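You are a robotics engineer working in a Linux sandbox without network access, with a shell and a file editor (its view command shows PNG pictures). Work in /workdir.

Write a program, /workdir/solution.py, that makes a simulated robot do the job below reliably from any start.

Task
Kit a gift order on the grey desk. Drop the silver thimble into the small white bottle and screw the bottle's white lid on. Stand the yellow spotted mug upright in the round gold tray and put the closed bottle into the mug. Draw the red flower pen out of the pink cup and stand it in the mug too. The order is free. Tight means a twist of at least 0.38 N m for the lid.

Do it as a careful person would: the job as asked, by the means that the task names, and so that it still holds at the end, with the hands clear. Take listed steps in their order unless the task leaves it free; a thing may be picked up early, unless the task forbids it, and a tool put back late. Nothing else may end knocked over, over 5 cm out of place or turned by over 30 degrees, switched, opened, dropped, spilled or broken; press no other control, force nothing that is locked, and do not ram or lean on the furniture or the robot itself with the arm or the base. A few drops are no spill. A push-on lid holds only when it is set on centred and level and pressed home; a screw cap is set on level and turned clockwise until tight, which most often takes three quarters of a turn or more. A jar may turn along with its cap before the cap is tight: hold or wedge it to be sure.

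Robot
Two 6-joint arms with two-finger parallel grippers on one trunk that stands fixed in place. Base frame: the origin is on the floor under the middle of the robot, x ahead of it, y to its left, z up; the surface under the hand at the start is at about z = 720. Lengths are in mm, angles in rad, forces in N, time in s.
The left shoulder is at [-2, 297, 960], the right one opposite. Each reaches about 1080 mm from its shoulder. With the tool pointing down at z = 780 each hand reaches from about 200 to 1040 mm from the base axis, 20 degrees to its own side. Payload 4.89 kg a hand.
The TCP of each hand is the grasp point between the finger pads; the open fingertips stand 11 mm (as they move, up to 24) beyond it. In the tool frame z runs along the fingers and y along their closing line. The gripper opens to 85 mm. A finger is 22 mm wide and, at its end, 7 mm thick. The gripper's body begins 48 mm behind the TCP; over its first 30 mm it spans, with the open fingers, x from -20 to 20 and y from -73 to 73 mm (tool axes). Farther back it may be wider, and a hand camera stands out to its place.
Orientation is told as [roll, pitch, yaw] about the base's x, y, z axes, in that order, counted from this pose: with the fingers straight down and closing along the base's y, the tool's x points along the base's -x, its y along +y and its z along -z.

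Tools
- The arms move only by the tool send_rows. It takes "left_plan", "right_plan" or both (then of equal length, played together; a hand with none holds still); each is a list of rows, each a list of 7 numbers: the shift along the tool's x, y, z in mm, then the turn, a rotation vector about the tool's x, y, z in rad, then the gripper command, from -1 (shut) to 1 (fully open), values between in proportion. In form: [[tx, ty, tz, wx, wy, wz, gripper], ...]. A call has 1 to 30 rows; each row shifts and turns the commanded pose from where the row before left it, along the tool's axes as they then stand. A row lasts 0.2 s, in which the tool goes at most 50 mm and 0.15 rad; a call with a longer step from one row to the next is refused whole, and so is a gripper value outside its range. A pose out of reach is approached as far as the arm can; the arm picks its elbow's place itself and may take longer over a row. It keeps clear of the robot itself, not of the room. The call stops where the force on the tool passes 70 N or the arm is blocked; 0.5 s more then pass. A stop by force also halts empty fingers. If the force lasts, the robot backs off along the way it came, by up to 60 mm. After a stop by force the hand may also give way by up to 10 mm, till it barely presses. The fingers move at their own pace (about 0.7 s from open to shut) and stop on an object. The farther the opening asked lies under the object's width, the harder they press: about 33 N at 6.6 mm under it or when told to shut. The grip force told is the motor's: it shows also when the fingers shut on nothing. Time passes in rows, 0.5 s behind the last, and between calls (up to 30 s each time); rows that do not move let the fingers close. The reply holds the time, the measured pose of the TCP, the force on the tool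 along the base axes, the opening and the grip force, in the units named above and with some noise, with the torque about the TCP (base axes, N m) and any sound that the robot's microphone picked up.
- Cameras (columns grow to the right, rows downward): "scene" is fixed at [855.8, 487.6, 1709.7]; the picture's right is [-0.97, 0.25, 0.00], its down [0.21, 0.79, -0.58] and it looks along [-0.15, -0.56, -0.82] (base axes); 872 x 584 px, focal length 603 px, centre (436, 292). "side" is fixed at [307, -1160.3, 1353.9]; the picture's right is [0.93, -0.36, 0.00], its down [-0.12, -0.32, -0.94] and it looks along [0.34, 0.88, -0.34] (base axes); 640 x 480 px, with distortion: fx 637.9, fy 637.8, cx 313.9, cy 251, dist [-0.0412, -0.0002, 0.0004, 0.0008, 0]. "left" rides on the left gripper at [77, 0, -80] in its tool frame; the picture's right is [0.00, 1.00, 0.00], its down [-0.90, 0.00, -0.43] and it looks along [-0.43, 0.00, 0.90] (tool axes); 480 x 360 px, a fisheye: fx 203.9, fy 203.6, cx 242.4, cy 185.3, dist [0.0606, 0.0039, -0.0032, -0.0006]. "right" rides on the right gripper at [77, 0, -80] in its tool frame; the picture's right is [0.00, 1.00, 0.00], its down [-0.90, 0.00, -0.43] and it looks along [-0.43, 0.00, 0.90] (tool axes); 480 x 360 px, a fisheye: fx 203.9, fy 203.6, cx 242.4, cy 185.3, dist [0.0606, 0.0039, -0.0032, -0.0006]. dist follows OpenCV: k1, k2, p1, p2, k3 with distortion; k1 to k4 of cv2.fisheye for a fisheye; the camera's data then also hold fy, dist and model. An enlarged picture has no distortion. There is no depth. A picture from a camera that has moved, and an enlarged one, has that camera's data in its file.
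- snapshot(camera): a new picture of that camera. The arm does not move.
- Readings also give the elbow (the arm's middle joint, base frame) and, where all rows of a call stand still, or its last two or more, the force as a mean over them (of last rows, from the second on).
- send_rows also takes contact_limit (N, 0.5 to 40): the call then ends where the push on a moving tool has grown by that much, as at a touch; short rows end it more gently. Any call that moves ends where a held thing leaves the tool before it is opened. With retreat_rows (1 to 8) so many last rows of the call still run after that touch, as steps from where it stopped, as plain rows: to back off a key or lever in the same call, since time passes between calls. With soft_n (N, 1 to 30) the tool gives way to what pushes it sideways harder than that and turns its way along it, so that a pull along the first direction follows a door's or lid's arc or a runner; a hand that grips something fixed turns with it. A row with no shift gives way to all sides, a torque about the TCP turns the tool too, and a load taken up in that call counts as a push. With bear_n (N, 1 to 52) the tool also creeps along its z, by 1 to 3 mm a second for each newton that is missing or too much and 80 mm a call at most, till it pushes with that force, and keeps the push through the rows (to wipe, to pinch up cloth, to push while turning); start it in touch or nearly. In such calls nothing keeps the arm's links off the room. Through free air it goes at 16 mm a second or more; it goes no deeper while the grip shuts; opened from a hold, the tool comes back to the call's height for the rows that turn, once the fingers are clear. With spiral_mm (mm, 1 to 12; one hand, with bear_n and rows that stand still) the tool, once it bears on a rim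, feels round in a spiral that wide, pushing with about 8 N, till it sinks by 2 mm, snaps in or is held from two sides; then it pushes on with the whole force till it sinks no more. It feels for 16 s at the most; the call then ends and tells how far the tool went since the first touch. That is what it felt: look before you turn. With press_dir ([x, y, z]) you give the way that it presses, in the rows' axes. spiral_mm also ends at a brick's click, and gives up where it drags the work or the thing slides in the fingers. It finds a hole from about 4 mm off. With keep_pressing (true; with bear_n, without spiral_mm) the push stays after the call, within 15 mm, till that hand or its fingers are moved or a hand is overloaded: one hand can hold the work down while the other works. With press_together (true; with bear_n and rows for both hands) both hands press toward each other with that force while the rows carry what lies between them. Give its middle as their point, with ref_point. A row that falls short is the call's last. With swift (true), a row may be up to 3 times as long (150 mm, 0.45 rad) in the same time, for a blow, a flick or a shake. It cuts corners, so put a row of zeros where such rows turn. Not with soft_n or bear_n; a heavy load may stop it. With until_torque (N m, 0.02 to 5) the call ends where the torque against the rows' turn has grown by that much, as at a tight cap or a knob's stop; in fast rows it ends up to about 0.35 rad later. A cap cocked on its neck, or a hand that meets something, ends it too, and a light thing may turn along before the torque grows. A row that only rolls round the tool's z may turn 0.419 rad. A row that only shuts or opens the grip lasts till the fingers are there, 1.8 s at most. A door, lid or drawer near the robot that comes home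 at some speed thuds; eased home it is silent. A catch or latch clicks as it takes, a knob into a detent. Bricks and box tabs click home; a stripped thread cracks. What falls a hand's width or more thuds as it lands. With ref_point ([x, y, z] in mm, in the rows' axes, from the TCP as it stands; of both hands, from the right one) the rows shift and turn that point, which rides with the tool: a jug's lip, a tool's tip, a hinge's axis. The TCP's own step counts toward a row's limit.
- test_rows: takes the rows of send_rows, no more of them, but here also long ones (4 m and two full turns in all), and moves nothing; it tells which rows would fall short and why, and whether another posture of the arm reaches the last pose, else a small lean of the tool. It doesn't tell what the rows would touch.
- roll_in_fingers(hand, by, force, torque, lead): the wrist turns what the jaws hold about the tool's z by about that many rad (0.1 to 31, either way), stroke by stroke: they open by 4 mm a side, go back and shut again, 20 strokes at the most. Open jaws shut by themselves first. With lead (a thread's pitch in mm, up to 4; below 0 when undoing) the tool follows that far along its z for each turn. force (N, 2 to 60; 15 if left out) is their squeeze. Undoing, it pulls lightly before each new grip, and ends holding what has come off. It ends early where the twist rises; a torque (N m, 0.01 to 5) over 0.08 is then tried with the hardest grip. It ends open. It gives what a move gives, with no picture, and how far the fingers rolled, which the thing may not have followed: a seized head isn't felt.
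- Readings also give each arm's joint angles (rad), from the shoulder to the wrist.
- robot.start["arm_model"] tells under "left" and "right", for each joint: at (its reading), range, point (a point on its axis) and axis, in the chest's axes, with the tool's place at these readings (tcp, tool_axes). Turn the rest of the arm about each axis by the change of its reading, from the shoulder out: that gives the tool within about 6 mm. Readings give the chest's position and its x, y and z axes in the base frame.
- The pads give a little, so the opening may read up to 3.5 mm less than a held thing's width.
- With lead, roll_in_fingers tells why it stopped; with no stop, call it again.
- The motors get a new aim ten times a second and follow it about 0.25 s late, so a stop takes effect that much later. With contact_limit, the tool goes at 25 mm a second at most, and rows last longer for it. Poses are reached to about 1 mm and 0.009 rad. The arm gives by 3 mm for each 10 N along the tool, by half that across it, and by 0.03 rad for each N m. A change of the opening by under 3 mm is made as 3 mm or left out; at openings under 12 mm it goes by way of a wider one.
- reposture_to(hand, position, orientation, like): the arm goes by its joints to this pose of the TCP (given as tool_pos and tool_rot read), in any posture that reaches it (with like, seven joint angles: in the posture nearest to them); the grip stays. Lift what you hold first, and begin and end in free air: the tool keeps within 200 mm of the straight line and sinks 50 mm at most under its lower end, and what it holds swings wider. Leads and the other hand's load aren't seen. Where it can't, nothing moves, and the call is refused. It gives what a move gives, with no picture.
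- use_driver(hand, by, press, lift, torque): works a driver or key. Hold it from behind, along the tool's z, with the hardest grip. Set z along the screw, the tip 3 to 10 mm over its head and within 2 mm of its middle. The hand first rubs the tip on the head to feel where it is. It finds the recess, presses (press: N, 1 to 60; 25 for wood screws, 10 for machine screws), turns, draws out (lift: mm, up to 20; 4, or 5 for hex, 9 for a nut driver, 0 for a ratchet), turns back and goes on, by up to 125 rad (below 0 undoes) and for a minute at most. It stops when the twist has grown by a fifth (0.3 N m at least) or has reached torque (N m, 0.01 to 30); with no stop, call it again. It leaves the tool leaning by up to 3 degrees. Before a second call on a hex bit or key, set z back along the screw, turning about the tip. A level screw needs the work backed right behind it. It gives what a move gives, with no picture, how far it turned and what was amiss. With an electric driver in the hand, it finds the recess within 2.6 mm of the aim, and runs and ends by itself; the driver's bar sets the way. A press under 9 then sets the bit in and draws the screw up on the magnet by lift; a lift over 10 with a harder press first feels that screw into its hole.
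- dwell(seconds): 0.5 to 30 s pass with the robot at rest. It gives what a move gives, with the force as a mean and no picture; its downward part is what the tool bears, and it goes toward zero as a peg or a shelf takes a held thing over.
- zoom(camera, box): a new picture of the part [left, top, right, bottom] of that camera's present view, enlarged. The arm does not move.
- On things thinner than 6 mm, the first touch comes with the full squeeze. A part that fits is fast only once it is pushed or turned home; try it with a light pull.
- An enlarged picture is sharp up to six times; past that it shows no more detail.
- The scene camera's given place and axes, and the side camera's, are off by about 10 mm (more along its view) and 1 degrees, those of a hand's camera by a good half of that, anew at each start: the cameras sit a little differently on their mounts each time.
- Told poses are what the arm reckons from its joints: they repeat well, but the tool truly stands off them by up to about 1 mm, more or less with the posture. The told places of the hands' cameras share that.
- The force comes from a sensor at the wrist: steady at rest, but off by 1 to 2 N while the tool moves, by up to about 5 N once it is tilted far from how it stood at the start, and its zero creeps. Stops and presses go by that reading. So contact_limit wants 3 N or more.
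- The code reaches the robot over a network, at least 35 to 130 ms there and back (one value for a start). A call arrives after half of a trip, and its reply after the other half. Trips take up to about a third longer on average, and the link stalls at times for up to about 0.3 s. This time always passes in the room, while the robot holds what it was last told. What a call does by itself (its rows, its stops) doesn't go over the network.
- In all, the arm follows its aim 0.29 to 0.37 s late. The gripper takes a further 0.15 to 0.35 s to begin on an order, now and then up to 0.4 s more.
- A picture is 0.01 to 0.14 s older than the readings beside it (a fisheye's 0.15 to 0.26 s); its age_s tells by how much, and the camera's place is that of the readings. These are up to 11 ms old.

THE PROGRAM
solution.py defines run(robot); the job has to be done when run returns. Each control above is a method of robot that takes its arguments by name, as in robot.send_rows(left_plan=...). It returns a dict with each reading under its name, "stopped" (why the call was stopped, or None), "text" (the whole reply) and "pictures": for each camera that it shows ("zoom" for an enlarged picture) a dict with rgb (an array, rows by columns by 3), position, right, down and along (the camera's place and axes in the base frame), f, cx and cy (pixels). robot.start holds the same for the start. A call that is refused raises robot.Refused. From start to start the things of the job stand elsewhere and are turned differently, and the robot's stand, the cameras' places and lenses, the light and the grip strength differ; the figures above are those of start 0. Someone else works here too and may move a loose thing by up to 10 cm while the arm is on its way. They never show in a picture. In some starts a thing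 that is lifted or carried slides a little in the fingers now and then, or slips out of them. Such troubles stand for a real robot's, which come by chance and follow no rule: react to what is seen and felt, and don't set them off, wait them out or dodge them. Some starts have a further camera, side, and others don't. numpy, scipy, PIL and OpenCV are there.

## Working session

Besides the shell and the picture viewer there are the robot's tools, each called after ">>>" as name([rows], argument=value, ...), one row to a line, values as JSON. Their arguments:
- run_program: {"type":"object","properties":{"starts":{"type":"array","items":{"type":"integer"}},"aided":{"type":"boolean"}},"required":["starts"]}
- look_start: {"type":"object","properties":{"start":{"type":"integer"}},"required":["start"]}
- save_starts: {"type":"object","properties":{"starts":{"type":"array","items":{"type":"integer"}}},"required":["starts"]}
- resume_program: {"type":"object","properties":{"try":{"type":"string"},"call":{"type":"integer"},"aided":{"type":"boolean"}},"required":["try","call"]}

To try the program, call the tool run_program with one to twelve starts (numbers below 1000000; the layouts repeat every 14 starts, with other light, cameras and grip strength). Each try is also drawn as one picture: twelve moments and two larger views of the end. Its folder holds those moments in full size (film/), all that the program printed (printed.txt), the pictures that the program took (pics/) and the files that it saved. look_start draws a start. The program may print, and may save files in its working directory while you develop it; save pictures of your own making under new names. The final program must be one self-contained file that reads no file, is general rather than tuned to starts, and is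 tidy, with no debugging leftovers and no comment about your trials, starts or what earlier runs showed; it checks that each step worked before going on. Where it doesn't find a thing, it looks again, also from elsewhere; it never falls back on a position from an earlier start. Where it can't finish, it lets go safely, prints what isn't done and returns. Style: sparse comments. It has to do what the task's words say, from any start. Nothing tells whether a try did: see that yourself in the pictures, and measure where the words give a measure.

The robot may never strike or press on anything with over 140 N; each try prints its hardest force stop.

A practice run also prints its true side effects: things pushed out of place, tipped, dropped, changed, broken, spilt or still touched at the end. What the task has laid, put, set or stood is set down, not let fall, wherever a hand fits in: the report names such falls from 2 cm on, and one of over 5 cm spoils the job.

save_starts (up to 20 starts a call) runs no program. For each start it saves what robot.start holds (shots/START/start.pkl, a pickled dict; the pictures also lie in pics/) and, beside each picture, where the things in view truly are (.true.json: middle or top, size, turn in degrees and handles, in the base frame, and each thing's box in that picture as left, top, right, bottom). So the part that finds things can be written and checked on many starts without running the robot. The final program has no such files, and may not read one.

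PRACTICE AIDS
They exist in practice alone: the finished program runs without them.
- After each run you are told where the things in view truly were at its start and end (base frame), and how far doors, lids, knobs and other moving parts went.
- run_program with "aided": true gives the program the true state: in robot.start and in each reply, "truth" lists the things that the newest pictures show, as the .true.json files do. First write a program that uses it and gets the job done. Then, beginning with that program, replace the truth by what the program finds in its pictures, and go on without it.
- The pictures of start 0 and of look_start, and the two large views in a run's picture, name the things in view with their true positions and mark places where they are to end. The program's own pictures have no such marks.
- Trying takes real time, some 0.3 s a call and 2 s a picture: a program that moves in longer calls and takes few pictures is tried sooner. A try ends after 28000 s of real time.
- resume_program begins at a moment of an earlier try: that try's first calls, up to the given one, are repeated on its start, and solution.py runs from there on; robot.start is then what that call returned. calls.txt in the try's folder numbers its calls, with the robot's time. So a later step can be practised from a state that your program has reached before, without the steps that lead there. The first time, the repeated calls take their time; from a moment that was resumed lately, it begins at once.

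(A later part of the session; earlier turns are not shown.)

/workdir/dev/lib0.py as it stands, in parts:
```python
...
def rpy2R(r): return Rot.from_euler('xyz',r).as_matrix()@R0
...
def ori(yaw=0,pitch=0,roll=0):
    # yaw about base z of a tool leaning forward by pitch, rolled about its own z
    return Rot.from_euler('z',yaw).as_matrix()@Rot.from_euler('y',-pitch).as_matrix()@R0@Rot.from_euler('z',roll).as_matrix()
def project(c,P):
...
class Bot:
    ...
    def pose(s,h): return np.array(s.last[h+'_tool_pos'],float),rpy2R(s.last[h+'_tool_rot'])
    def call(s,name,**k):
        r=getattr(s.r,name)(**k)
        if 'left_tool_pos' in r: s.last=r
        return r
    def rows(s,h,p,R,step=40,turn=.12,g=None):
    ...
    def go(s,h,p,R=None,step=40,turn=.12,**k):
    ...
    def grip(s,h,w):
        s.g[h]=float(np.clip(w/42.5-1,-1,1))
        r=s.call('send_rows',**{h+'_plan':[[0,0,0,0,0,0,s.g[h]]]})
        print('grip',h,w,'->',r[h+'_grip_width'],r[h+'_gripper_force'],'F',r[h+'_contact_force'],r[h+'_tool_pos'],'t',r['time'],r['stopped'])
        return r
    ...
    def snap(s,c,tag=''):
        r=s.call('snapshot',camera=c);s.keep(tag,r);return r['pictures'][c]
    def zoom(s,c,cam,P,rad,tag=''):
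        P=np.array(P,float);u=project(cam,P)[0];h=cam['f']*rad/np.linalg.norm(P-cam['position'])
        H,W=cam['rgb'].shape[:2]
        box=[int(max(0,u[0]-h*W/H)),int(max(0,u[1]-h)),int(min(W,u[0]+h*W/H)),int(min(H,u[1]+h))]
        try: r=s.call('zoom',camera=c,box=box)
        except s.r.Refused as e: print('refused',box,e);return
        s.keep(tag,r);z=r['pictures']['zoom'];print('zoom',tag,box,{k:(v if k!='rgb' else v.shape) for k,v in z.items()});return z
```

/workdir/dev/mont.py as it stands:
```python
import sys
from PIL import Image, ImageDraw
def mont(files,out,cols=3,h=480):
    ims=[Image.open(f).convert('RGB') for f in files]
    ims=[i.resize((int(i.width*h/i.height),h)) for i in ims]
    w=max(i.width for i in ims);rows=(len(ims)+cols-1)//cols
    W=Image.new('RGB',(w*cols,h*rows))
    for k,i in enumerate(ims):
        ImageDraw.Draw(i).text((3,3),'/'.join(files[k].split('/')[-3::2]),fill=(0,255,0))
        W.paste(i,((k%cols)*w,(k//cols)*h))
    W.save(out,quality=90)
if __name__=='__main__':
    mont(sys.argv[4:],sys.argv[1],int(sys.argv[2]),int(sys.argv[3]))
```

View /tmp/a.jpg

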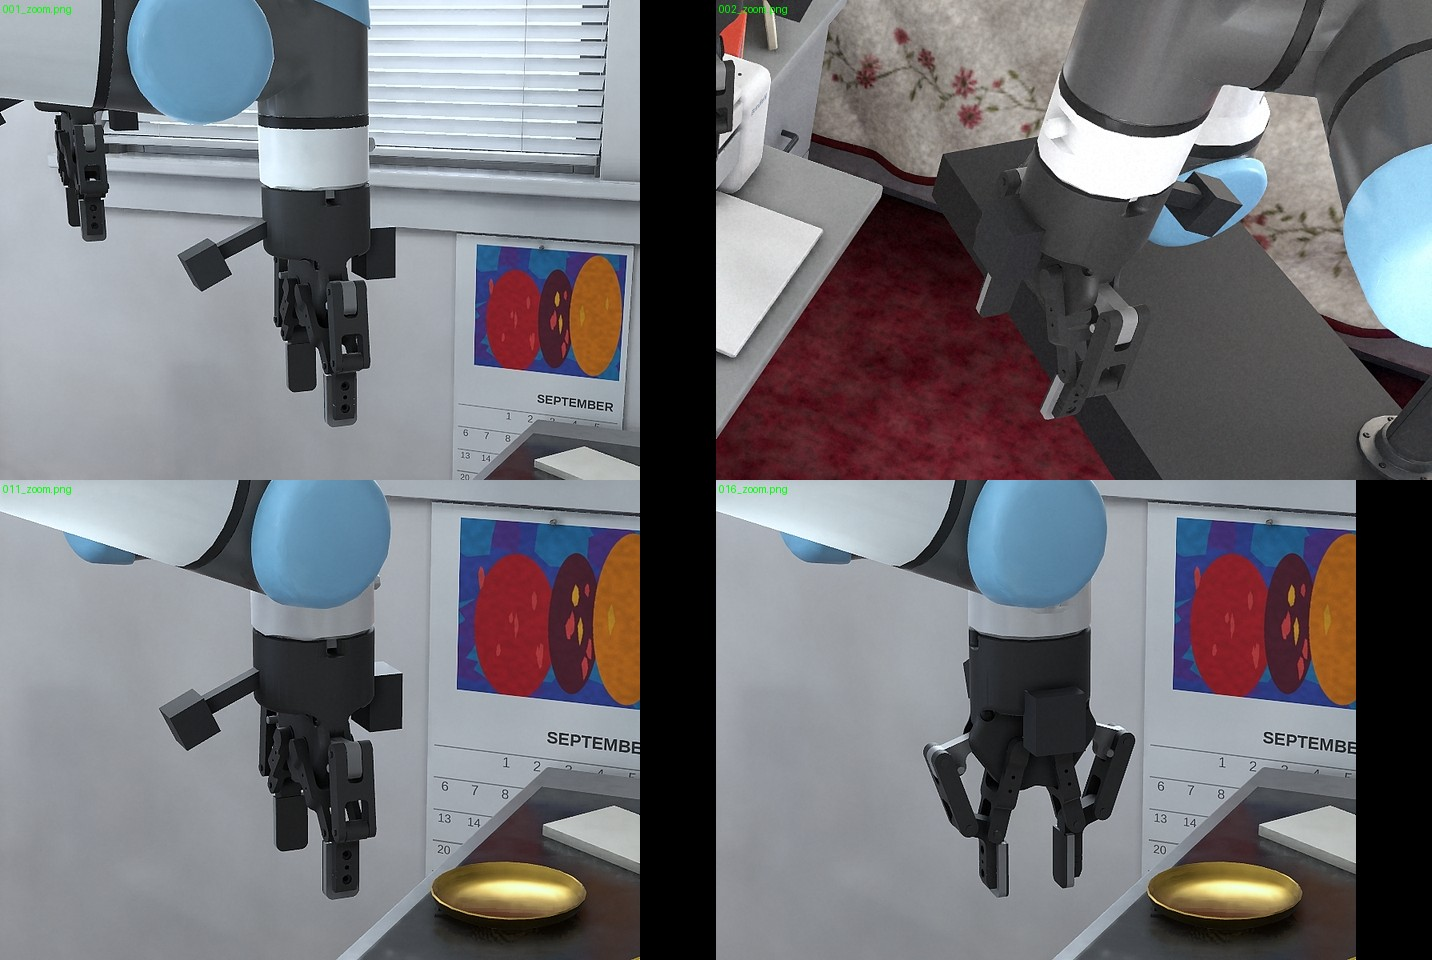

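View /tmp/b.jpg

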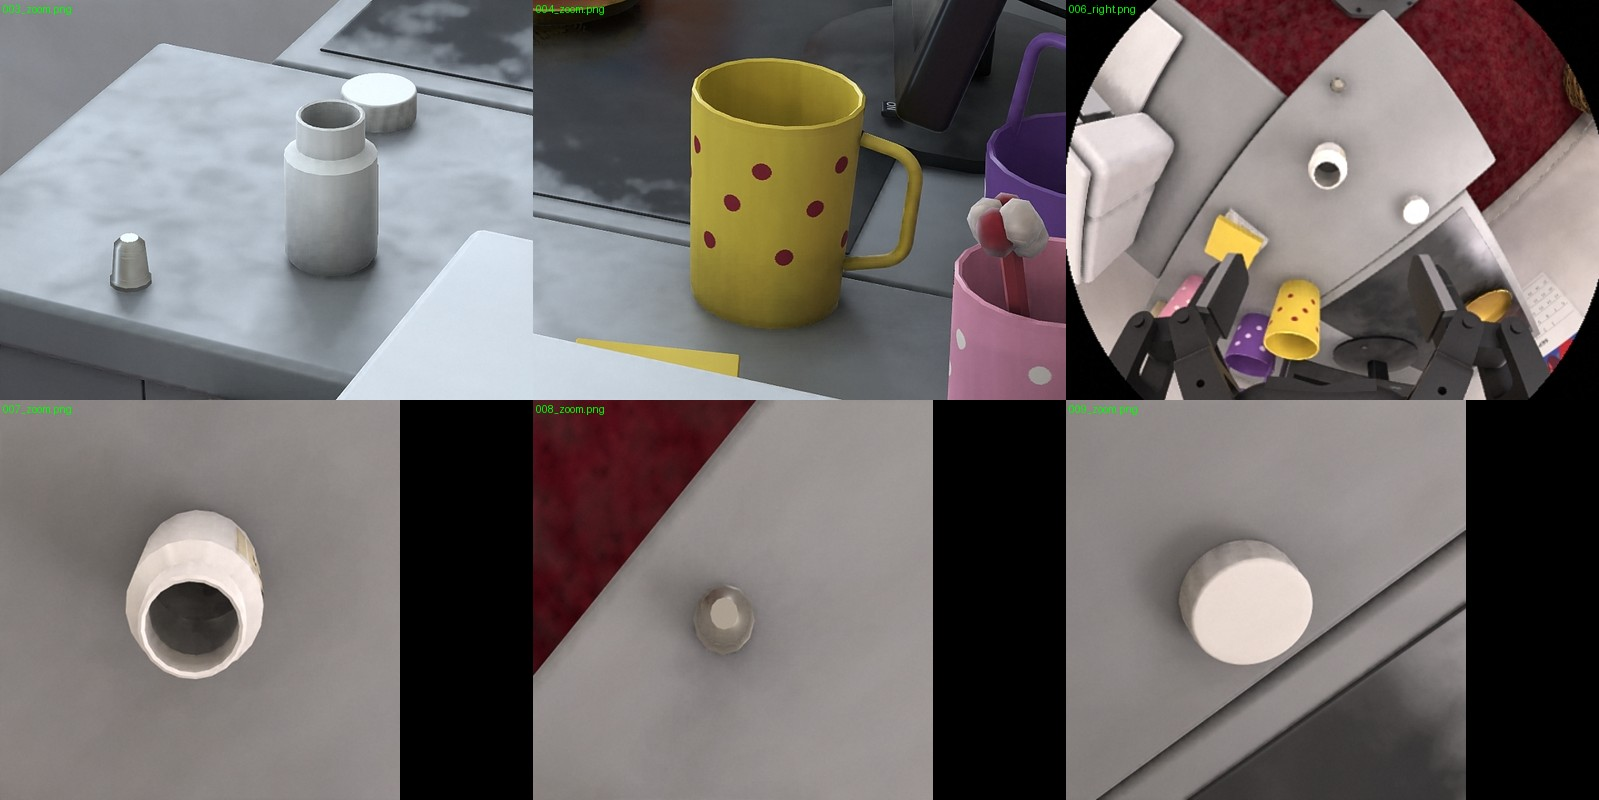

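```bash
cd /workdir/dev && cat > e2.py <<'E'
def run(robot):
    b=Bot(robot)
    sc=robot.start['pictures']['scene'];sd=robot.start['pictures']['side']
    p=np.array([620,-250,1000.])
    v=p+[0,0,70]-sd['position'];v/=np.linalg.norm(v)
    x=np.cross([0,0,1],v);x/=np.linalg.norm(x)
    R=np.c_[x,v,np.cross(x,v)]
    b.go('right',p,R)
    b.zoom('side',sd,p-R[:,2]*65,95,'y85')
    b.grip('right',38)
    b.zoom('side',sd,p-R[:,2]*65,95,'y38')
    R=R@Rot.from_euler('z',np.pi/2).as_matrix()
    b.go('right',p,R)
    for w in (38,85,0,19):
        b.grip('right',w)
        b.zoom('side',sd,p-R[:,2]*55,90,'x%d'%w)
    b.grip('right',85)
    b.go('right',[760,-330,1000],ori(0,.6))
    c=b.snap('right','mugpen')
    b.zoom('right',c,[921,-213,800],90,'mug')
    b.zoom('right',c,[909,-423,850],110,'pen')
    b.go('right',[760,-330,950],ori(0,.9))
    c=b.snap('right','mugpen')
    b.zoom('right',c,[909,-423,850],110,'pen')
    b.go('right',[800,-250,950],ori(-1,.9))
    c=b.snap('right','mugpen')
    b.zoom('right',c,[909,-423,850],110,'pen')
    b.go('right',[700,-300,1100],ori(0,0))
    b.go('left',[560,-40,860],ori(-np.pi/4,np.radians(75),np.pi))
    print(b.last['text'])
    c=b.snap('left','horiz')
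    b.snap('scene');b.snap('side')
E
cat lib0.py e2.py > ../solution.py
```

```text
(no output)
```

>>> run_program(starts=[0], aided=true)

```text
start 0: the program ran to its end; ended at 32 s after 29 calls; force stops 0; side effects: none; picture: runs/003_start0/film.png
truly, at the start (base frame, mm): thimble middle [581.0, -145.0, 751.0], turned -90.0 degrees; calcium bottle middle [673.0, -156.0, 775.0], turned 147.0 degrees; mug middle [931.0, -223.0, 795.0], turned -45.0 degrees; coin dish middle [988.0, 181.0, 752.0], turned 110.0 degrees; flower pen middle [909.0, -423.0, 830.0], turned -22.0 degrees; scanner lid middle [612.0, -601.0, 880.0], turned to -0.0 degrees (shut 0.0, open 65.0); printer ink door middle [491.0, -533.0, 813.0], turned to -0.0 degrees (shut 0.0, open 85.0); ink cartridge middle [523.0, -565.0, 804.0], turned -135.0 degrees; memo pad middle [802.0, -307.0, 758.0], turned -33.0 degrees; memo pad middle [799.0, -304.0, 746.0], turned -45.0 degrees; printer middle [583.0, -625.0, 854.0], turned -135.0 degrees
truly, at the end (base frame, mm): thimble middle [581.0, -145.0, 751.0], turned -90.0 degrees; calcium bottle middle [673.0, -156.0, 775.0], turned 147.0 degrees; mug middle [931.0, -223.0, 795.0], turned -45.0 degrees; coin dish middle [988.0, 181.0, 752.0], turned 110.0 degrees; flower pen middle [909.0, -423.0, 830.0], turned -22.0 degrees; lid middle [742.0, -35.0, 747.0], turned -45.0 degrees; memo pad middle [802.0, -307.0, 758.0], turned -33.0 degrees; memo pad middle [799.0, -304.0, 746.0], turned -45.0 degrees; scanner lid middle [612.0, -601.0, 880.0], turned to -0.0 degrees (shut 0.0, open 65.0); pen cup middle [938.0, -428.0, 795.0], turned -45.0 degrees; printer ink door middle [491.0, -533.0, 813.0], turned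 to -0.0 degrees (shut 0.0, open 85.0); ink cartridge middle [523.0, -565.0, 804.0], turned -135.0 degrees
truly, parts that move: scanner lid turns from 0 (shut) to 65 (open) degrees: -0 at the start, -0 to -0 on the way, -0 at the end; printer ink door turns from 0 (shut) to 85 (open) degrees: -0 at the start, -0 to -0 on the way, -0 at the end; monitor power key slides from 0 (shut) to 2 (open) mm: -0 at the start, -0 to -0 on the way, -0 at the end
] T [-0.2, -0.17, -0.13] w 84.8 t 19.2 []
zoom mug [243, 102, 376, 202] {'position': array([ 651.9, -330. , 1022.1]), 'right': array([-0.0021,  1.    , -0.0052]), 'down': array([0.4989, 0.0056, 0.8667]), 'along': array([ 8.667e-01, -7.000e-04, -4.989e-01]), 'f': 613.7, 'cx': -2.0, 'cy': 361.6, 'age_s': 0.19, 'rgb': (480, 480, 3)}
zoom pen [90, 102, 275, 241] {'position': array([ 651.9, -329.9, 1022.1]), 'right': array([-0.0022,  1.    , -0.0052]), 'down': array([0.4986, 0.0056, 0.8668]), 'along': array([ 8.668e-01, -7.000e-04, -4.986e-01]), 'f': 434.1, 'cx': 406.6, 'cy': 279.2, 'age_s': 0.193, 'rgb': (480, 480, 3)}
go right [ 760 -330  950] err [-0.6  0.3  0.2] [0.002 0.005 0.001] None F [-1.7, 2.3, 0.6] T [-0.22, -0.13, -0.28] w 84.8 t 20.7 []
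zoom pen [71, 87, 277, 242] {'position': array([ 649.9, -329.6,  940. ]), 'right': array([-0.0011,  1.    ,  0.003 ]), 'down': array([ 0.2303, -0.0027,  0.9731]), 'along': array([ 0.9732,  0.0018, -0.2303]), 'f': 362.1, 'cx': 413.6, 'cy': 294.1, 'age_s': 0.191, 'rgb': (480, 480, 3)}
go right [ 800 -250  950] err [ 0.5 -0.1 -0.6] [-0.002  0.002 -0.001] None F [-2.3, 2.1, -0.7] T [-0.26, -0.28, 0.09] w 84.8 t 23.4 []
zoom pen [149, 106, 332, 244] {'position': array([ 741.5, -157.6,  939. ]), 'right': array([ 0.8417,  0.5398, -0.0017]), 'down': array([ 0.123 , -0.1889,  0.9742]), 'along': array([ 0.5256, -0.8203, -0.2254]), 'f': 482.8, 'cx': 245.4, 'cy': 268.6, 'age_s': 0.183, 'rgb': (480, 480, 3)}
go right [ 700 -300 1100] err [-0.6  0.6 -0.1] [ 0.    -0.004  0.004] None F [0.4, -0.1, -0.2] T [0.01, 0.05, -0.01] w 84.8 t 26.4 []
go left [560 -40 860] err [-0.3  0.4  0.2] [ 0.004 -0.001 -0.001] None F [0.9, 1.2, -2.6] T [-0.33, -0.22, -0.17] w 85.3 t 31.5 []
time: 31.5
left_tool_pos: [559.7, -39.6, 860.2]
left_tool_rot: [-0.014, 1.307, 2.342]
left_contact_force: [0.9, 1.2, -2.6]
left_ft_torque: [-0.33, -0.22, -0.17]
left_grip_width: 85.3
left_gripper_force: 0.1
left_joint angles: [0.415, 0.927, 0.0, 2.068, 4.285, 1.213, 3.037]
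left_elbow: [367.9, 275.9, 1214.9]
right_tool_pos: [699.6, -299.6, 1099.8]
right_tool_rot: [0.0, -0.002, 0.002]
right_contact_force: [0.0, 0.2, 0.1]
right_ft_torque: [-0.03, 0.0, -0.01]
right_grip_width: 84.8
right_gripper_force: 0.1
right_joint angles: [-0.021, 0.347, 0.0, 1.269, 1.618, 1.571, -0.023]
right_elbow: [204.9, -416.0, 1359.8]
left joints allow a turn about the tool's z of: [6.109, 0.0]
chest position: [0.0, -0.1, 960.0]
chest axes: [[1.0, 0.0, 0.0], [0.0, 1.0, 0.0], [0.0, 0.0, 1.0]]
```

```bash
cd /workdir/dev; cat > hg.py <<'E'
from lib0 import *
L=pickle.load(open('../runs/003_start0/log.pkl','rb'))
outs=[]
for e in L[:6]:
    c=e['pic'];p=np.array(e['state']['right_tool_pos']);R=rpy2R(e['state']['right_tool_rot'])
    k=0 if e['tag'][0]=='y' else 1
    S=3
    a=np.arange(-110,110,1/S);z=np.arange(-160,35,1/S)
    A,Z=np.meshgrid(a,z)
    P=p+A.reshape(-1,1)*R[:,k]+Z.reshape(-1,1)*R[:,2]
    u=project(c,P).astype(np.float32).reshape(*A.shape,2)
    im=cv2.remap(c['rgb'],u[...,0],u[...,1],cv2.INTER_CUBIC)
    im=(255*(im/255.)**.6).astype(np.uint8)
    for t in range(-100,101,20):
        x=int((t+110)*S);im[:,x]=im[:,x]*.6+np.array([102,0,0]);cv2.putText(im,str(t),(x,10),0,.35,(255,0,0))
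    for t in range(-160,35,20):
        y=int((t+160)*S);im[y]=im[y]*.6+np.array([102,0,0]);cv2.putText(im,str(t),(0,y),0,.35,(255,0,0))
    cv2.putText(im,e['tag'],(600,570),0,.6,(0,0,255))
    outs.append(im)
cv2.imwrite('/tmp/a.jpg',np.vstack([np.hstack(outs[:3]),np.hstack(outs[3:])])[...,::-1])
E
python3 hg.py; cd ../runs/003_start0/pics; ls *.png;  python3 ../../../dev/mont.py /tmp/b.jpg 3 420 $(ls *.png | tail -10 | head -10)
```

```text
000_left.png
000_right.png
000_scene.png
000_side.png
002_zoom.png
004_zoom.png
008_zoom.png
010_zoom.png
012_zoom.png
015_zoom.png
019_right.png
020_zoom.png
021_zoom.png
023_right.png
024_zoom.png
026_right.png
027_zoom.png
032_left.png
033_scene.png
034_side.png
```

View /tmp/a.jpg

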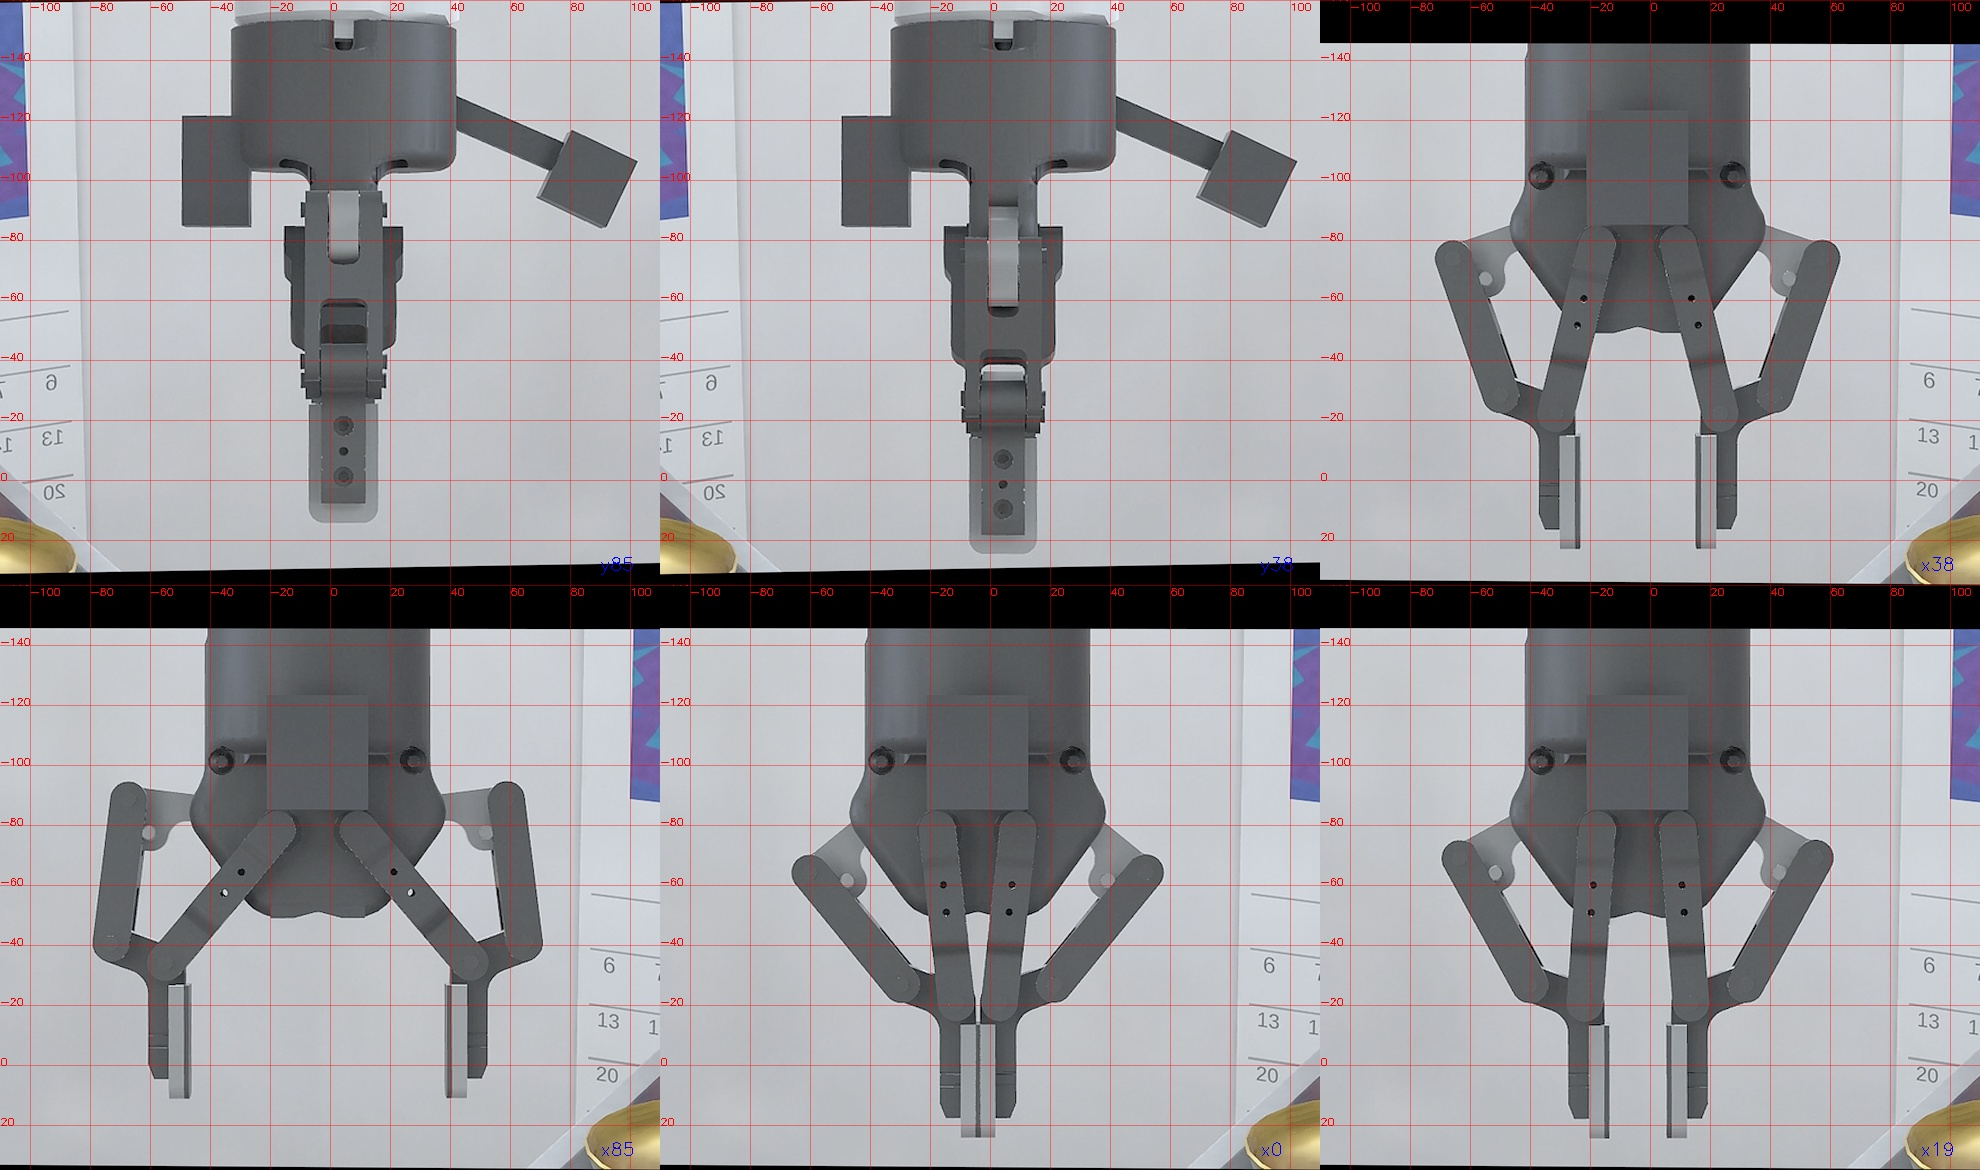

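View /tmp/b.jpg

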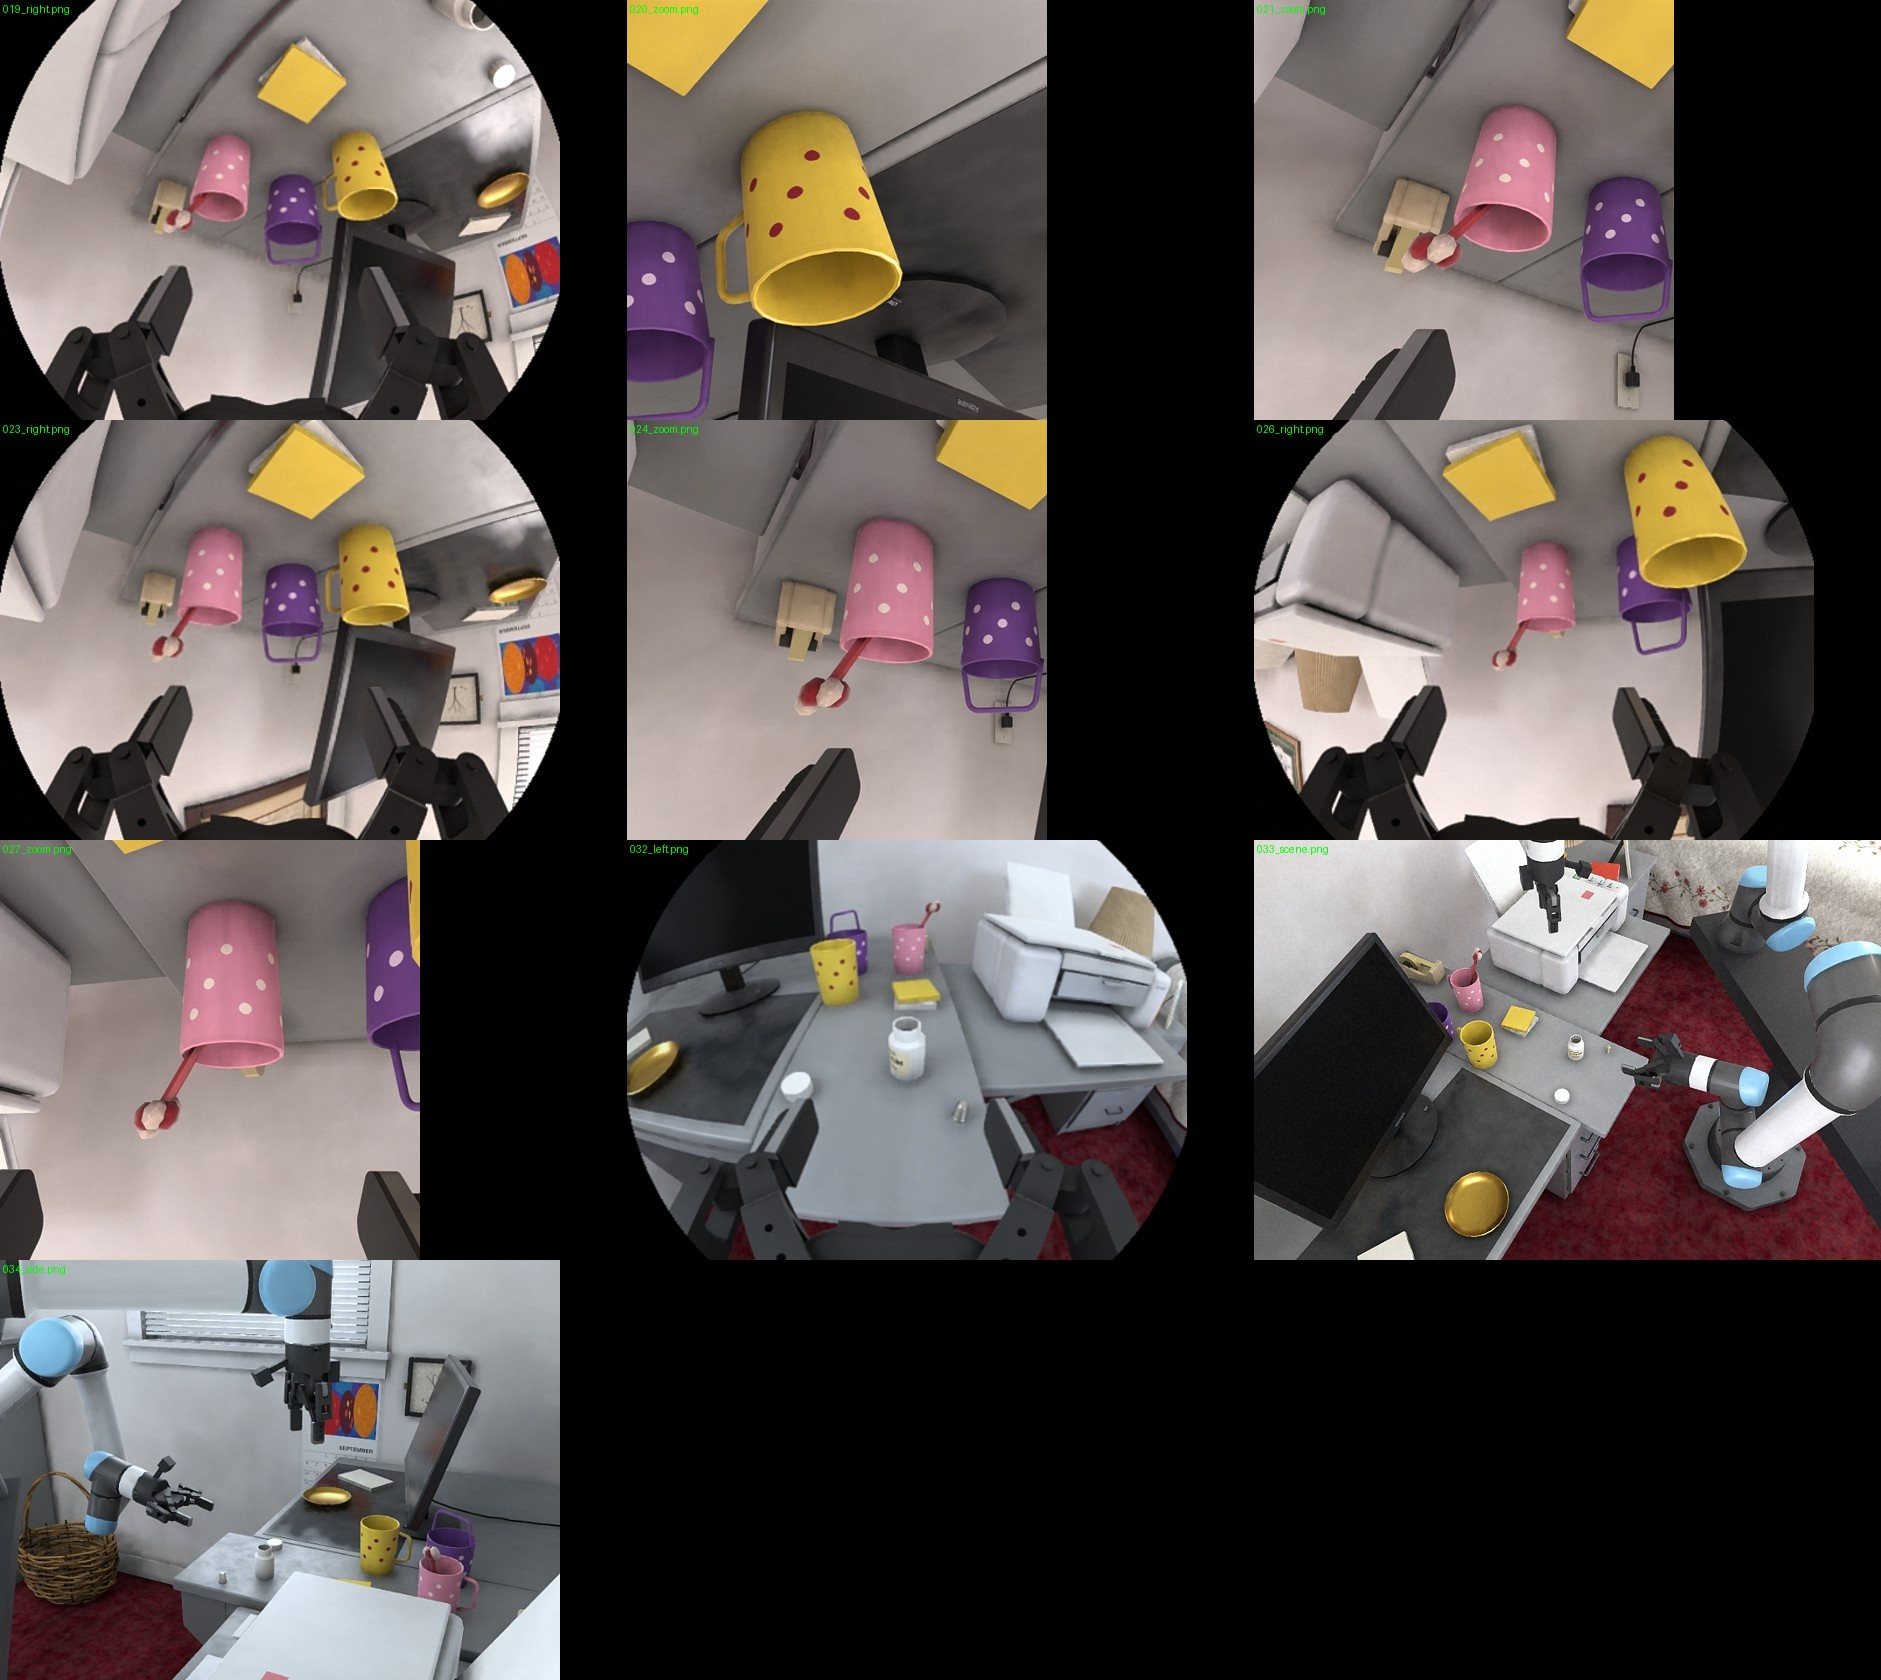

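```bash
cd /workdir/dev && cat > e3.py <<'E'
def truth(b,names=('thimble','calcium bottle','lid')):
    r=b.call('snapshot',camera='side')
    print([ (t['name'],t['centre'],t.get('yaw'),t.get('tilt')) for t in r['truth']['things' ] if t['name'] in names] if isinstance(r['truth'],dict) else [ (t['name'],t['centre'],t.get('yaw'),t.get('tilt')) for t in r['truth'] if t['name'] in names])
def run(robot):
    b=Bot(robot)
    sd=robot.start['pictures']['side']
    T=np.array([581,-145.]);B=np.array([673,-156.]);L=np.array([742,-35.])
    R=ori(0)
    b.grip('right',45)
    b.go('right',[*T,850],R)
    b.go('right',[*T,748+24],R,step=15)
    b.grip('right',0)
    b.go('right',[*T,850],R,step=15)
    b.zoom('side',sd,[*T,820],50,'thimble held')
    c=b.snap('right');b.zoom('right',c,[*T,826],30,'thimble held')
    b.go('right',[*B,850],R)
    b.go('right',[*B,836],R,step=3,contact_limit=4)
    b.zoom('side',sd,[*B,800],50,'thimble in')
    b.grip('right',30)
    print(b.last['text'])
    b.go('right',[*B,870],R)
    b.grip('right',60)
    b.go('right',[B[0]+77,B[1],870],R)
    c=b.snap('right');b.zoom('right',c,[*B,810],30,'look in')
    b.go('right',[*L,870],R)
    b.go('right',[*L,744+22.5],R,step=15)
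    b.grip('right',0)
    b.go('right',[*L,880],R,step=15)
    b.go('right',[B[0]+30,B[1]-80,950],R)
    hd=np.radians(-45);RL=ori(hd,np.radians(55))
    hv=np.array([np.cos(hd),np.sin(hd),0]);P=np.array([*B,772])-hv*8
    b.grip('left',65)
    b.go('left',P-hv*60+[0,0,120],RL)
    b.go('left',P-hv*60+[0,0,5],RL,step=15)
    b.go('left',P,RL,step=10,contact_limit=6)
    b.grip('left',0)
    print(b.last['text'])
    b.snap('left');b.snap('scene')
    R=ori(hd+np.pi+.6)
    print(robot.test_rows(right_plan=b.rows('right',[*B,900],R))['text'])
    b.go('right',[*B,900],ori(hd+.6))
    b.go('right',[*B,850],step=10)
    b.go('right',[*B,815],step=3,contact_limit=5)
    print(b.last['text'])
    b.zoom('side',sd,[*B,800],50,'lid on')
    b.zoom('side',sd,[*B,840],140,'lid on')
    b.snap('left');b.snap('right')
    truth(b)
E
cat lib0.py e3.py > ../solution.py
```

```text
(no output)
```

>>> run_program(starts=[0], aided=true)

```text
start 0: the program ran to its end; ended at 46 s after 38 calls; force stops 0; side effects: calcium bottle is still touched; calcium bottle/cap is still touched; picture: runs/004_start0/film.png
truly, at the start (base frame, mm): thimble middle [581.0, -145.0, 751.0], turned -90.0 degrees; calcium bottle middle [673.0, -156.0, 775.0], turned 147.0 degrees; mug middle [931.0, -223.0, 795.0], turned -45.0 degrees; coin dish middle [988.0, 181.0, 752.0], turned 110.0 degrees; flower pen middle [909.0, -423.0, 830.0], turned -22.0 degrees; scanner lid middle [612.0, -601.0, 880.0], turned to -0.0 degrees (shut 0.0, open 65.0); printer ink door middle [491.0, -533.0, 813.0], turned to -0.0 degrees (shut 0.0, open 85.0); ink cartridge middle [523.0, -565.0, 804.0], turned -135.0 degrees; memo pad middle [802.0, -307.0, 758.0], turned -33.0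 degrees; memo pad middle [799.0, -304.0, 746.0], turned -45.0 degrees; printer middle [583.0, -625.0, 854.0], turned -135.0 degrees
truly, at the end (base frame, mm): calcium bottle middle [673.0, -155.0, 775.0], turned 158.0 degrees; mug middle [931.0, -223.0, 795.0], turned -45.0 degrees; coin dish middle [988.0, 181.0, 752.0], turned 110.0 degrees; flower pen middle [909.0, -423.0, 830.0], turned -22.0 degrees; lid middle [673.0, -156.0, 810.0], turned -55.0 degrees; memo pad middle [799.0, -304.0, 746.0], turned -45.0 degrees; memo pad middle [802.0, -307.0, 758.0], turned -33.0 degrees; top desk drawer middle [775.0, -193.0, 442.0], slid to 0.0 (shut 0.0, open 336.0); pen cup middle [938.0, -428.0, 795.0], turned -45.0 degrees; small pail middle [1032.0, -311.0, 817.0], turned -75.0 degrees; monitor power key middle [1080.0, -81.0, 758.0], slid to -0.0 (shut 0.0, open 2.0); printer ink door middle [491.0, -533.0, 813.0], turned to -0.0 degrees (shut 0.0, open 85.0); ink cartridge middle [523.0, -565.0, 804.0], turned -135.0 degrees
truly, parts that move: scanner lid turns from 0 (shut) to 65 (open) degrees: -0 at the start, -0 to -0 on the way, -0 at the end; printer ink door turns from 0 (shut) to 85 (open) degrees: -0 at the start, -0 to -0 on the way, -0 at the end; top desk drawer slides from 0 (shut) to 336 (open) mm: 0 at the start, 0 to 0 on the way, 0 at the end; monitor power key slides from 0 (shut) to 2 (open) mm: -0 at the start, -0 to -0 on the way, -0 at the end; keyboard tray slides from 0 (shut) to 250 (open) mm: 0 at the start, 0 to 0 on the way, 0 at the end
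rce: 32.8
right_joint angles: [0.077, 0.468, 0.0, 1.491, 1.958, 1.571, 0.077]
right_elbow: [250.0, -398.2, 1339.1]
left joints allow a turn about the tool's z of: [2.793, -3.142]
chest position: [0.0, -0.1, 960.0]
chest axes: [[1.0, 0.0, 0.0001], [0.0, 1.0, 0.0], [-0.0001, 0.0, 1.0]]
every row is in reach
go right [ 673. -156.  900.] err [ 0.8  0.3 -0.5] [ 0.004 -0.004  0.   ] None F [0.1, -0.3, -0.3] T [0.05, 0.01, 0.01] w 37.2 t 41.1 []
go right [ 673. -156.  850.] err [-0.1  0.3  0.7] [-0.    -0.002  0.   ] None F [0.0, -0.1, 0.3] T [0.03, 0.0, 0.02] w 37.2 t 42.8 []
go right [ 673. -156.  815.] err [-0.7  0.5 14.6] [-0.002  0.002  0.002] stopped in row 9 (right hand): the force on the tool changed by as much as was asked; the commanded pose now lies on the row's line, as far along as the tool got F [1.3, 1.0, -0.3] T [-0.03, 0.08, 0.01] w 37.2 t 45.2 []
time: 45.2
left_tool_pos: [666.8, -150.9, 772.4]
left_tool_rot: [0.012, -0.962, -0.796]
left_contact_force: [0.5, 0.5, -1.6]
left_ft_torque: [-0.26, -0.2, -0.16]
left_grip_width: 37.2
left_gripper_force: 32.3
left_joint angles: [0.534, 1.052, 0.0, 1.574, 3.574, 1.368, -0.152]
left_elbow: [373.9, 225.8, 1171.0]
right_tool_pos: [672.3, -155.5, 829.6]
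right_tool_rot: [0.003, -0.003, -0.183]
right_contact_force: [1.3, 1.0, -0.3]
right_ft_torque: [-0.03, 0.08, 0.01]
right_grip_width: 37.2
right_gripper_force: 32.4
right_joint angles: [0.204, 0.604, 0.0, 1.621, 2.229, 1.567, 0.389]
right_elbow: [295.1, -364.0, 1310.1]
right joints allow a turn about the tool's z of: [2.618, -3.316]
chest position: [0.0, -0.1, 960.0]
chest axes: [[1.0, 0.0, 0.0], [0.0, 1.0, 0.0], [0.0, 0.0, 1.0]]
stopped in row 9 (right hand): the force on the tool changed by as much as was asked; the commanded pose now lies on the row's line, as far along as the tool got
zoom lid on [269, 306, 340, 359] {'position': array([  307. , -1160.3,  1353.9]), 'right': array([ 0.9339, -0.3575,  0.    ]), 'down': array([-0.1225, -0.32  , -0.9395]), 'along': array([ 0.3359,  0.8774, -0.3426]), 'f': 5739.6, 'cx': 404.9, 'cy': -494.4, 'age_s': 0.118, 'rgb': (480, 640, 3)}
zoom lid on [204, 238, 404, 389] {'position': array([  307. , -1160.3,  1353.9]), 'right': array([ 0.9339, -0.3575,  0.    ]), 'down': array([-0.1225, -0.32  , -0.9395]), 'along': array([ 0.3359,  0.8774, -0.3426]), 'f': 2020.6, 'cx': 351.6, 'cy': 41.3, 'age_s': 0.111, 'rgb': (480, 640, 3)}
[('calcium bottle', [673.0, -155.0, 775.0], 158.0, 0), ('lid', [673.0, -156.0, 810.0], -55.0, 0)]
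```

```bash
cd /workdir/runs/004_start0; grep -E '^(go|grip|sound|stopped)' printed.txt; grep -i -n sound printed.txt; cd pics; ls *.png;  python3 ../../../dev/mont.py /tmp/b.jpg 3 420 $(ls *.png | tail -n +5)
```

```text
grip right 45 -> 45.1 0.1 F [-0.2, 0.2, -0.2] [575.8, -318.9, 1092.1] t 1.4 None
go right [ 581. -145.  850.] err [ 0.5 -0.3 -0.1] [0. 0. 0.] None F [-0.1, -0.1, 0.2] T [0.01, -0.02, 0.01] w 45.1 t 3.8 []
go right [ 581. -145.  772.] err [ 0.   0.3 -0.6] [0. 0. 0.] None F [0.4, 0.2, -0.3] T [-0.03, 0.04, 0.01] w 45.1 t 5.7 []
grip right 0 -> 16.4 32.5 F [0.1, 0.1, 0.0] [581.1, -144.8, 771.4] t 7.8 None
go right [ 581. -145.  850.] err [-0.1  0.2  0.8] [0. 0. 0.] None F [0.1, 0.1, -0.4] T [-0.02, 0.01, -0.01] w 16.4 t 9.7 []
go right [ 673. -156.  850.] err [0.2 0.5 0.2] [0. 0. 0.] None F [-0.1, 0.0, -0.1] T [0.0, -0.04, 0.0] w 16.4 t 11.2 []
go right [ 673. -156.  836.] err [-0.2 -0.3 -0.3] [0. 0. 0.] None F [0.1, -0.2, -0.3] T [0.02, 0.0, 0.01] w 16.4 t 12.9 []
grip right 30 -> 30.0 0.0 F [0.2, -0.1, -0.3] [672.7, -156.3, 835.8] t 14.3 None
go right [ 673. -156.  870.] err [ 0.2 -0.2 -0.3] [0. 0. 0.] None F [-0.1, -0.3, 0.0] T [0.05, -0.03, -0.01] w 30.0 t 15.2 []
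grip right 60 -> 60.1 0.0 F [0.5, -0.2, -0.4] [673.1, -156.2, 870.1] t 16.7 None
go right [ 750. -156.  870.] err [0.2 0.4 0.1] [-0.     0.002  0.002] None F [-0.2, 0.0, -0.5] T [-0.01, -0.04, -0.02] w 60.1 t 17.8 []
go right [742. -35. 870.] err [ 0.2  0.5 -0.3] [-0.002  0.     0.   ] None F [0.0, -0.3, -0.3] T [0.04, 0.0, -0.01] w 60.1 t 19.5 []
go right [742.  -35.  766.5] err [ 0.1 -0.7  0.4] [0. 0. 0.] None F [0.2, -0.7, -0.5] T [0.09, 0.03, 0.0] w 60.1 t 21.6 []
grip right 0 -> 37.2 32.5 F [0.3, -0.6, 0.0] [742.2, -35.6, 767.0] t 23.7 None
go right [742. -35. 880.] err [ 0.3 -0.1 -0.3] [0. 0. 0.] None F [0.3, -0.2, -0.5] T [0.02, 0.05, -0.01] w 37.2 t 26.0 []
go right [ 703. -236.  950.] err [-0.9 -0.6 -0.6] [0.002 0.    0.   ] None F [0.2, 0.5, -0.3] T [-0.08, 0.03, -0.01] w 37.2 t 27.9 []
grip left 65 -> 65.1 0.0 F [0.3, -0.6, 0.0] [469.4, 64.8, 1167.4] t 29.2 None
go left [ 624.9 -107.9  892. ] err [0.1 0.2 0. ] [0.006 0.004 0.   ] None F [1.0, 1.1, -2.3] T [-0.31, -0.1, -0.17] w 65.1 t 32.1 []
go left [ 624.9 -107.9  777. ] err [ 0.8 -0.6  0. ] [-0.006 -0.002 -0.001] None F [0.3, 1.1, -2.5] T [-0.31, -0.17, -0.11] w 65.1 t 34.4 []
go left [ 667.3 -150.3  772. ] err [0.6 0.  0.7] [ 0.003 -0.003 -0.002] None F [0.5, 1.7, -1.9] T [-0.32, -0.11, -0.17] w 65.1 t 37.5 []
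grip left 0 -> 37.2 32.1 F [0.7, 1.5, 0.2] [667.7, -150.2, 772.9] t 39.6 None
go right [ 673. -156.  900.] err [ 0.8  0.3 -0.5] [ 0.004 -0.004  0.   ] None F [0.1, -0.3, -0.3] T [0.05, 0.01, 0.01] w 37.2 t 41.1 []
go right [ 673. -156.  850.] err [-0.1  0.3  0.7] [-0.    -0.002  0.   ] None F [0.0, -0.1, 0.3] T [0.03, 0.0, 0.02] w 37.2 t 42.8 []
go right [ 673. -156.  815.] err [-0.7  0.5 14.6] [-0.002  0.002  0.002] stopped in row 9 (right hand): the force on the tool changed by as much as was asked; the commanded pose now lies on the row's line, as far along as the tool got F [1.3, 1.0, -0.3] T [-0.03, 0.08, 0.01] w 37.2 t 45.2 []
stopped in row 9 (right hand): the force on the tool changed by as much as was asked; the commanded pose now lies on the row's line, as far along as the tool got
000_left.png
000_right.png
000_scene.png
000_side.png
007_zoom.png
008_right.png
009_zoom.png
013_zoom.png
019_right.png
020_zoom.png
035_left.png
036_scene.png
042_zoom.png
043_zoom.png
044_left.png
045_right.png
046_side.png
```

View /tmp/b.jpg

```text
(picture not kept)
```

```bash
cd /workdir/dev && cat > e4.py <<'E'
def truth(b,names=('thimble','calcium bottle','lid')):
    r=b.call('snapshot',camera='side')
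    T=r['truth']['things'] if isinstance(r['truth'],dict) else r['truth']
    print([ (t['name'],t['centre'],t.get('yaw'),t.get('tilt')) for t in T if t['name'] in names])
def show(r,tag):
    print(tag,r['stopped'],'p',r['right_tool_pos'],r['right_tool_rot'],'F',r['right_contact_force'],'T',r['right_ft_torque'],'LF',r['left_contact_force'],'LT',r['left_ft_torque'],'w',r['right_grip_width'],r['left_grip_width'],'t',r['time'],[k for k in r if 'sound' in k],[l for l in r['text'].split('\n')[21:]])
def run(robot):
    b=Bot(robot);b.g={'left':-1.,'right':-1.}
    B=np.array([673,-156.]);hd=np.radians(-45)
    r=b.call('send_rows',right_plan=[[0,0,0,0,0,0,-1]]*5,bear_n=6);show(r,'bear')
    for k in range(8):
        for j in range(2):
            r=b.call('send_rows',right_plan=[[0,0,0,0,0,.06,-1]]*10,bear_n=6,until_torque=.5);show(r,'turn%d'%k)
            if r['stopped']:break
        truth(b)
        if r['stopped']:break
        b.grip('right',47)
        b.go('right',[*B,b.pose('right')[0][2]],ori(hd+.6),turn=.14)
        b.grip('right',0)
    r=b.call('dwell',seconds=1);show(r,'dwell')
    for k in range(6):
        r=b.call('send_rows',right_plan=[[0,0,0,0,0,.01,-1]]+[[0,0,0,0,0,0,-1]]*2);show(r,'more')
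    truth(b)
    b.snap('left')
E
cat lib0.py e4.py > ../solution.py
```

```text
(no output)
```

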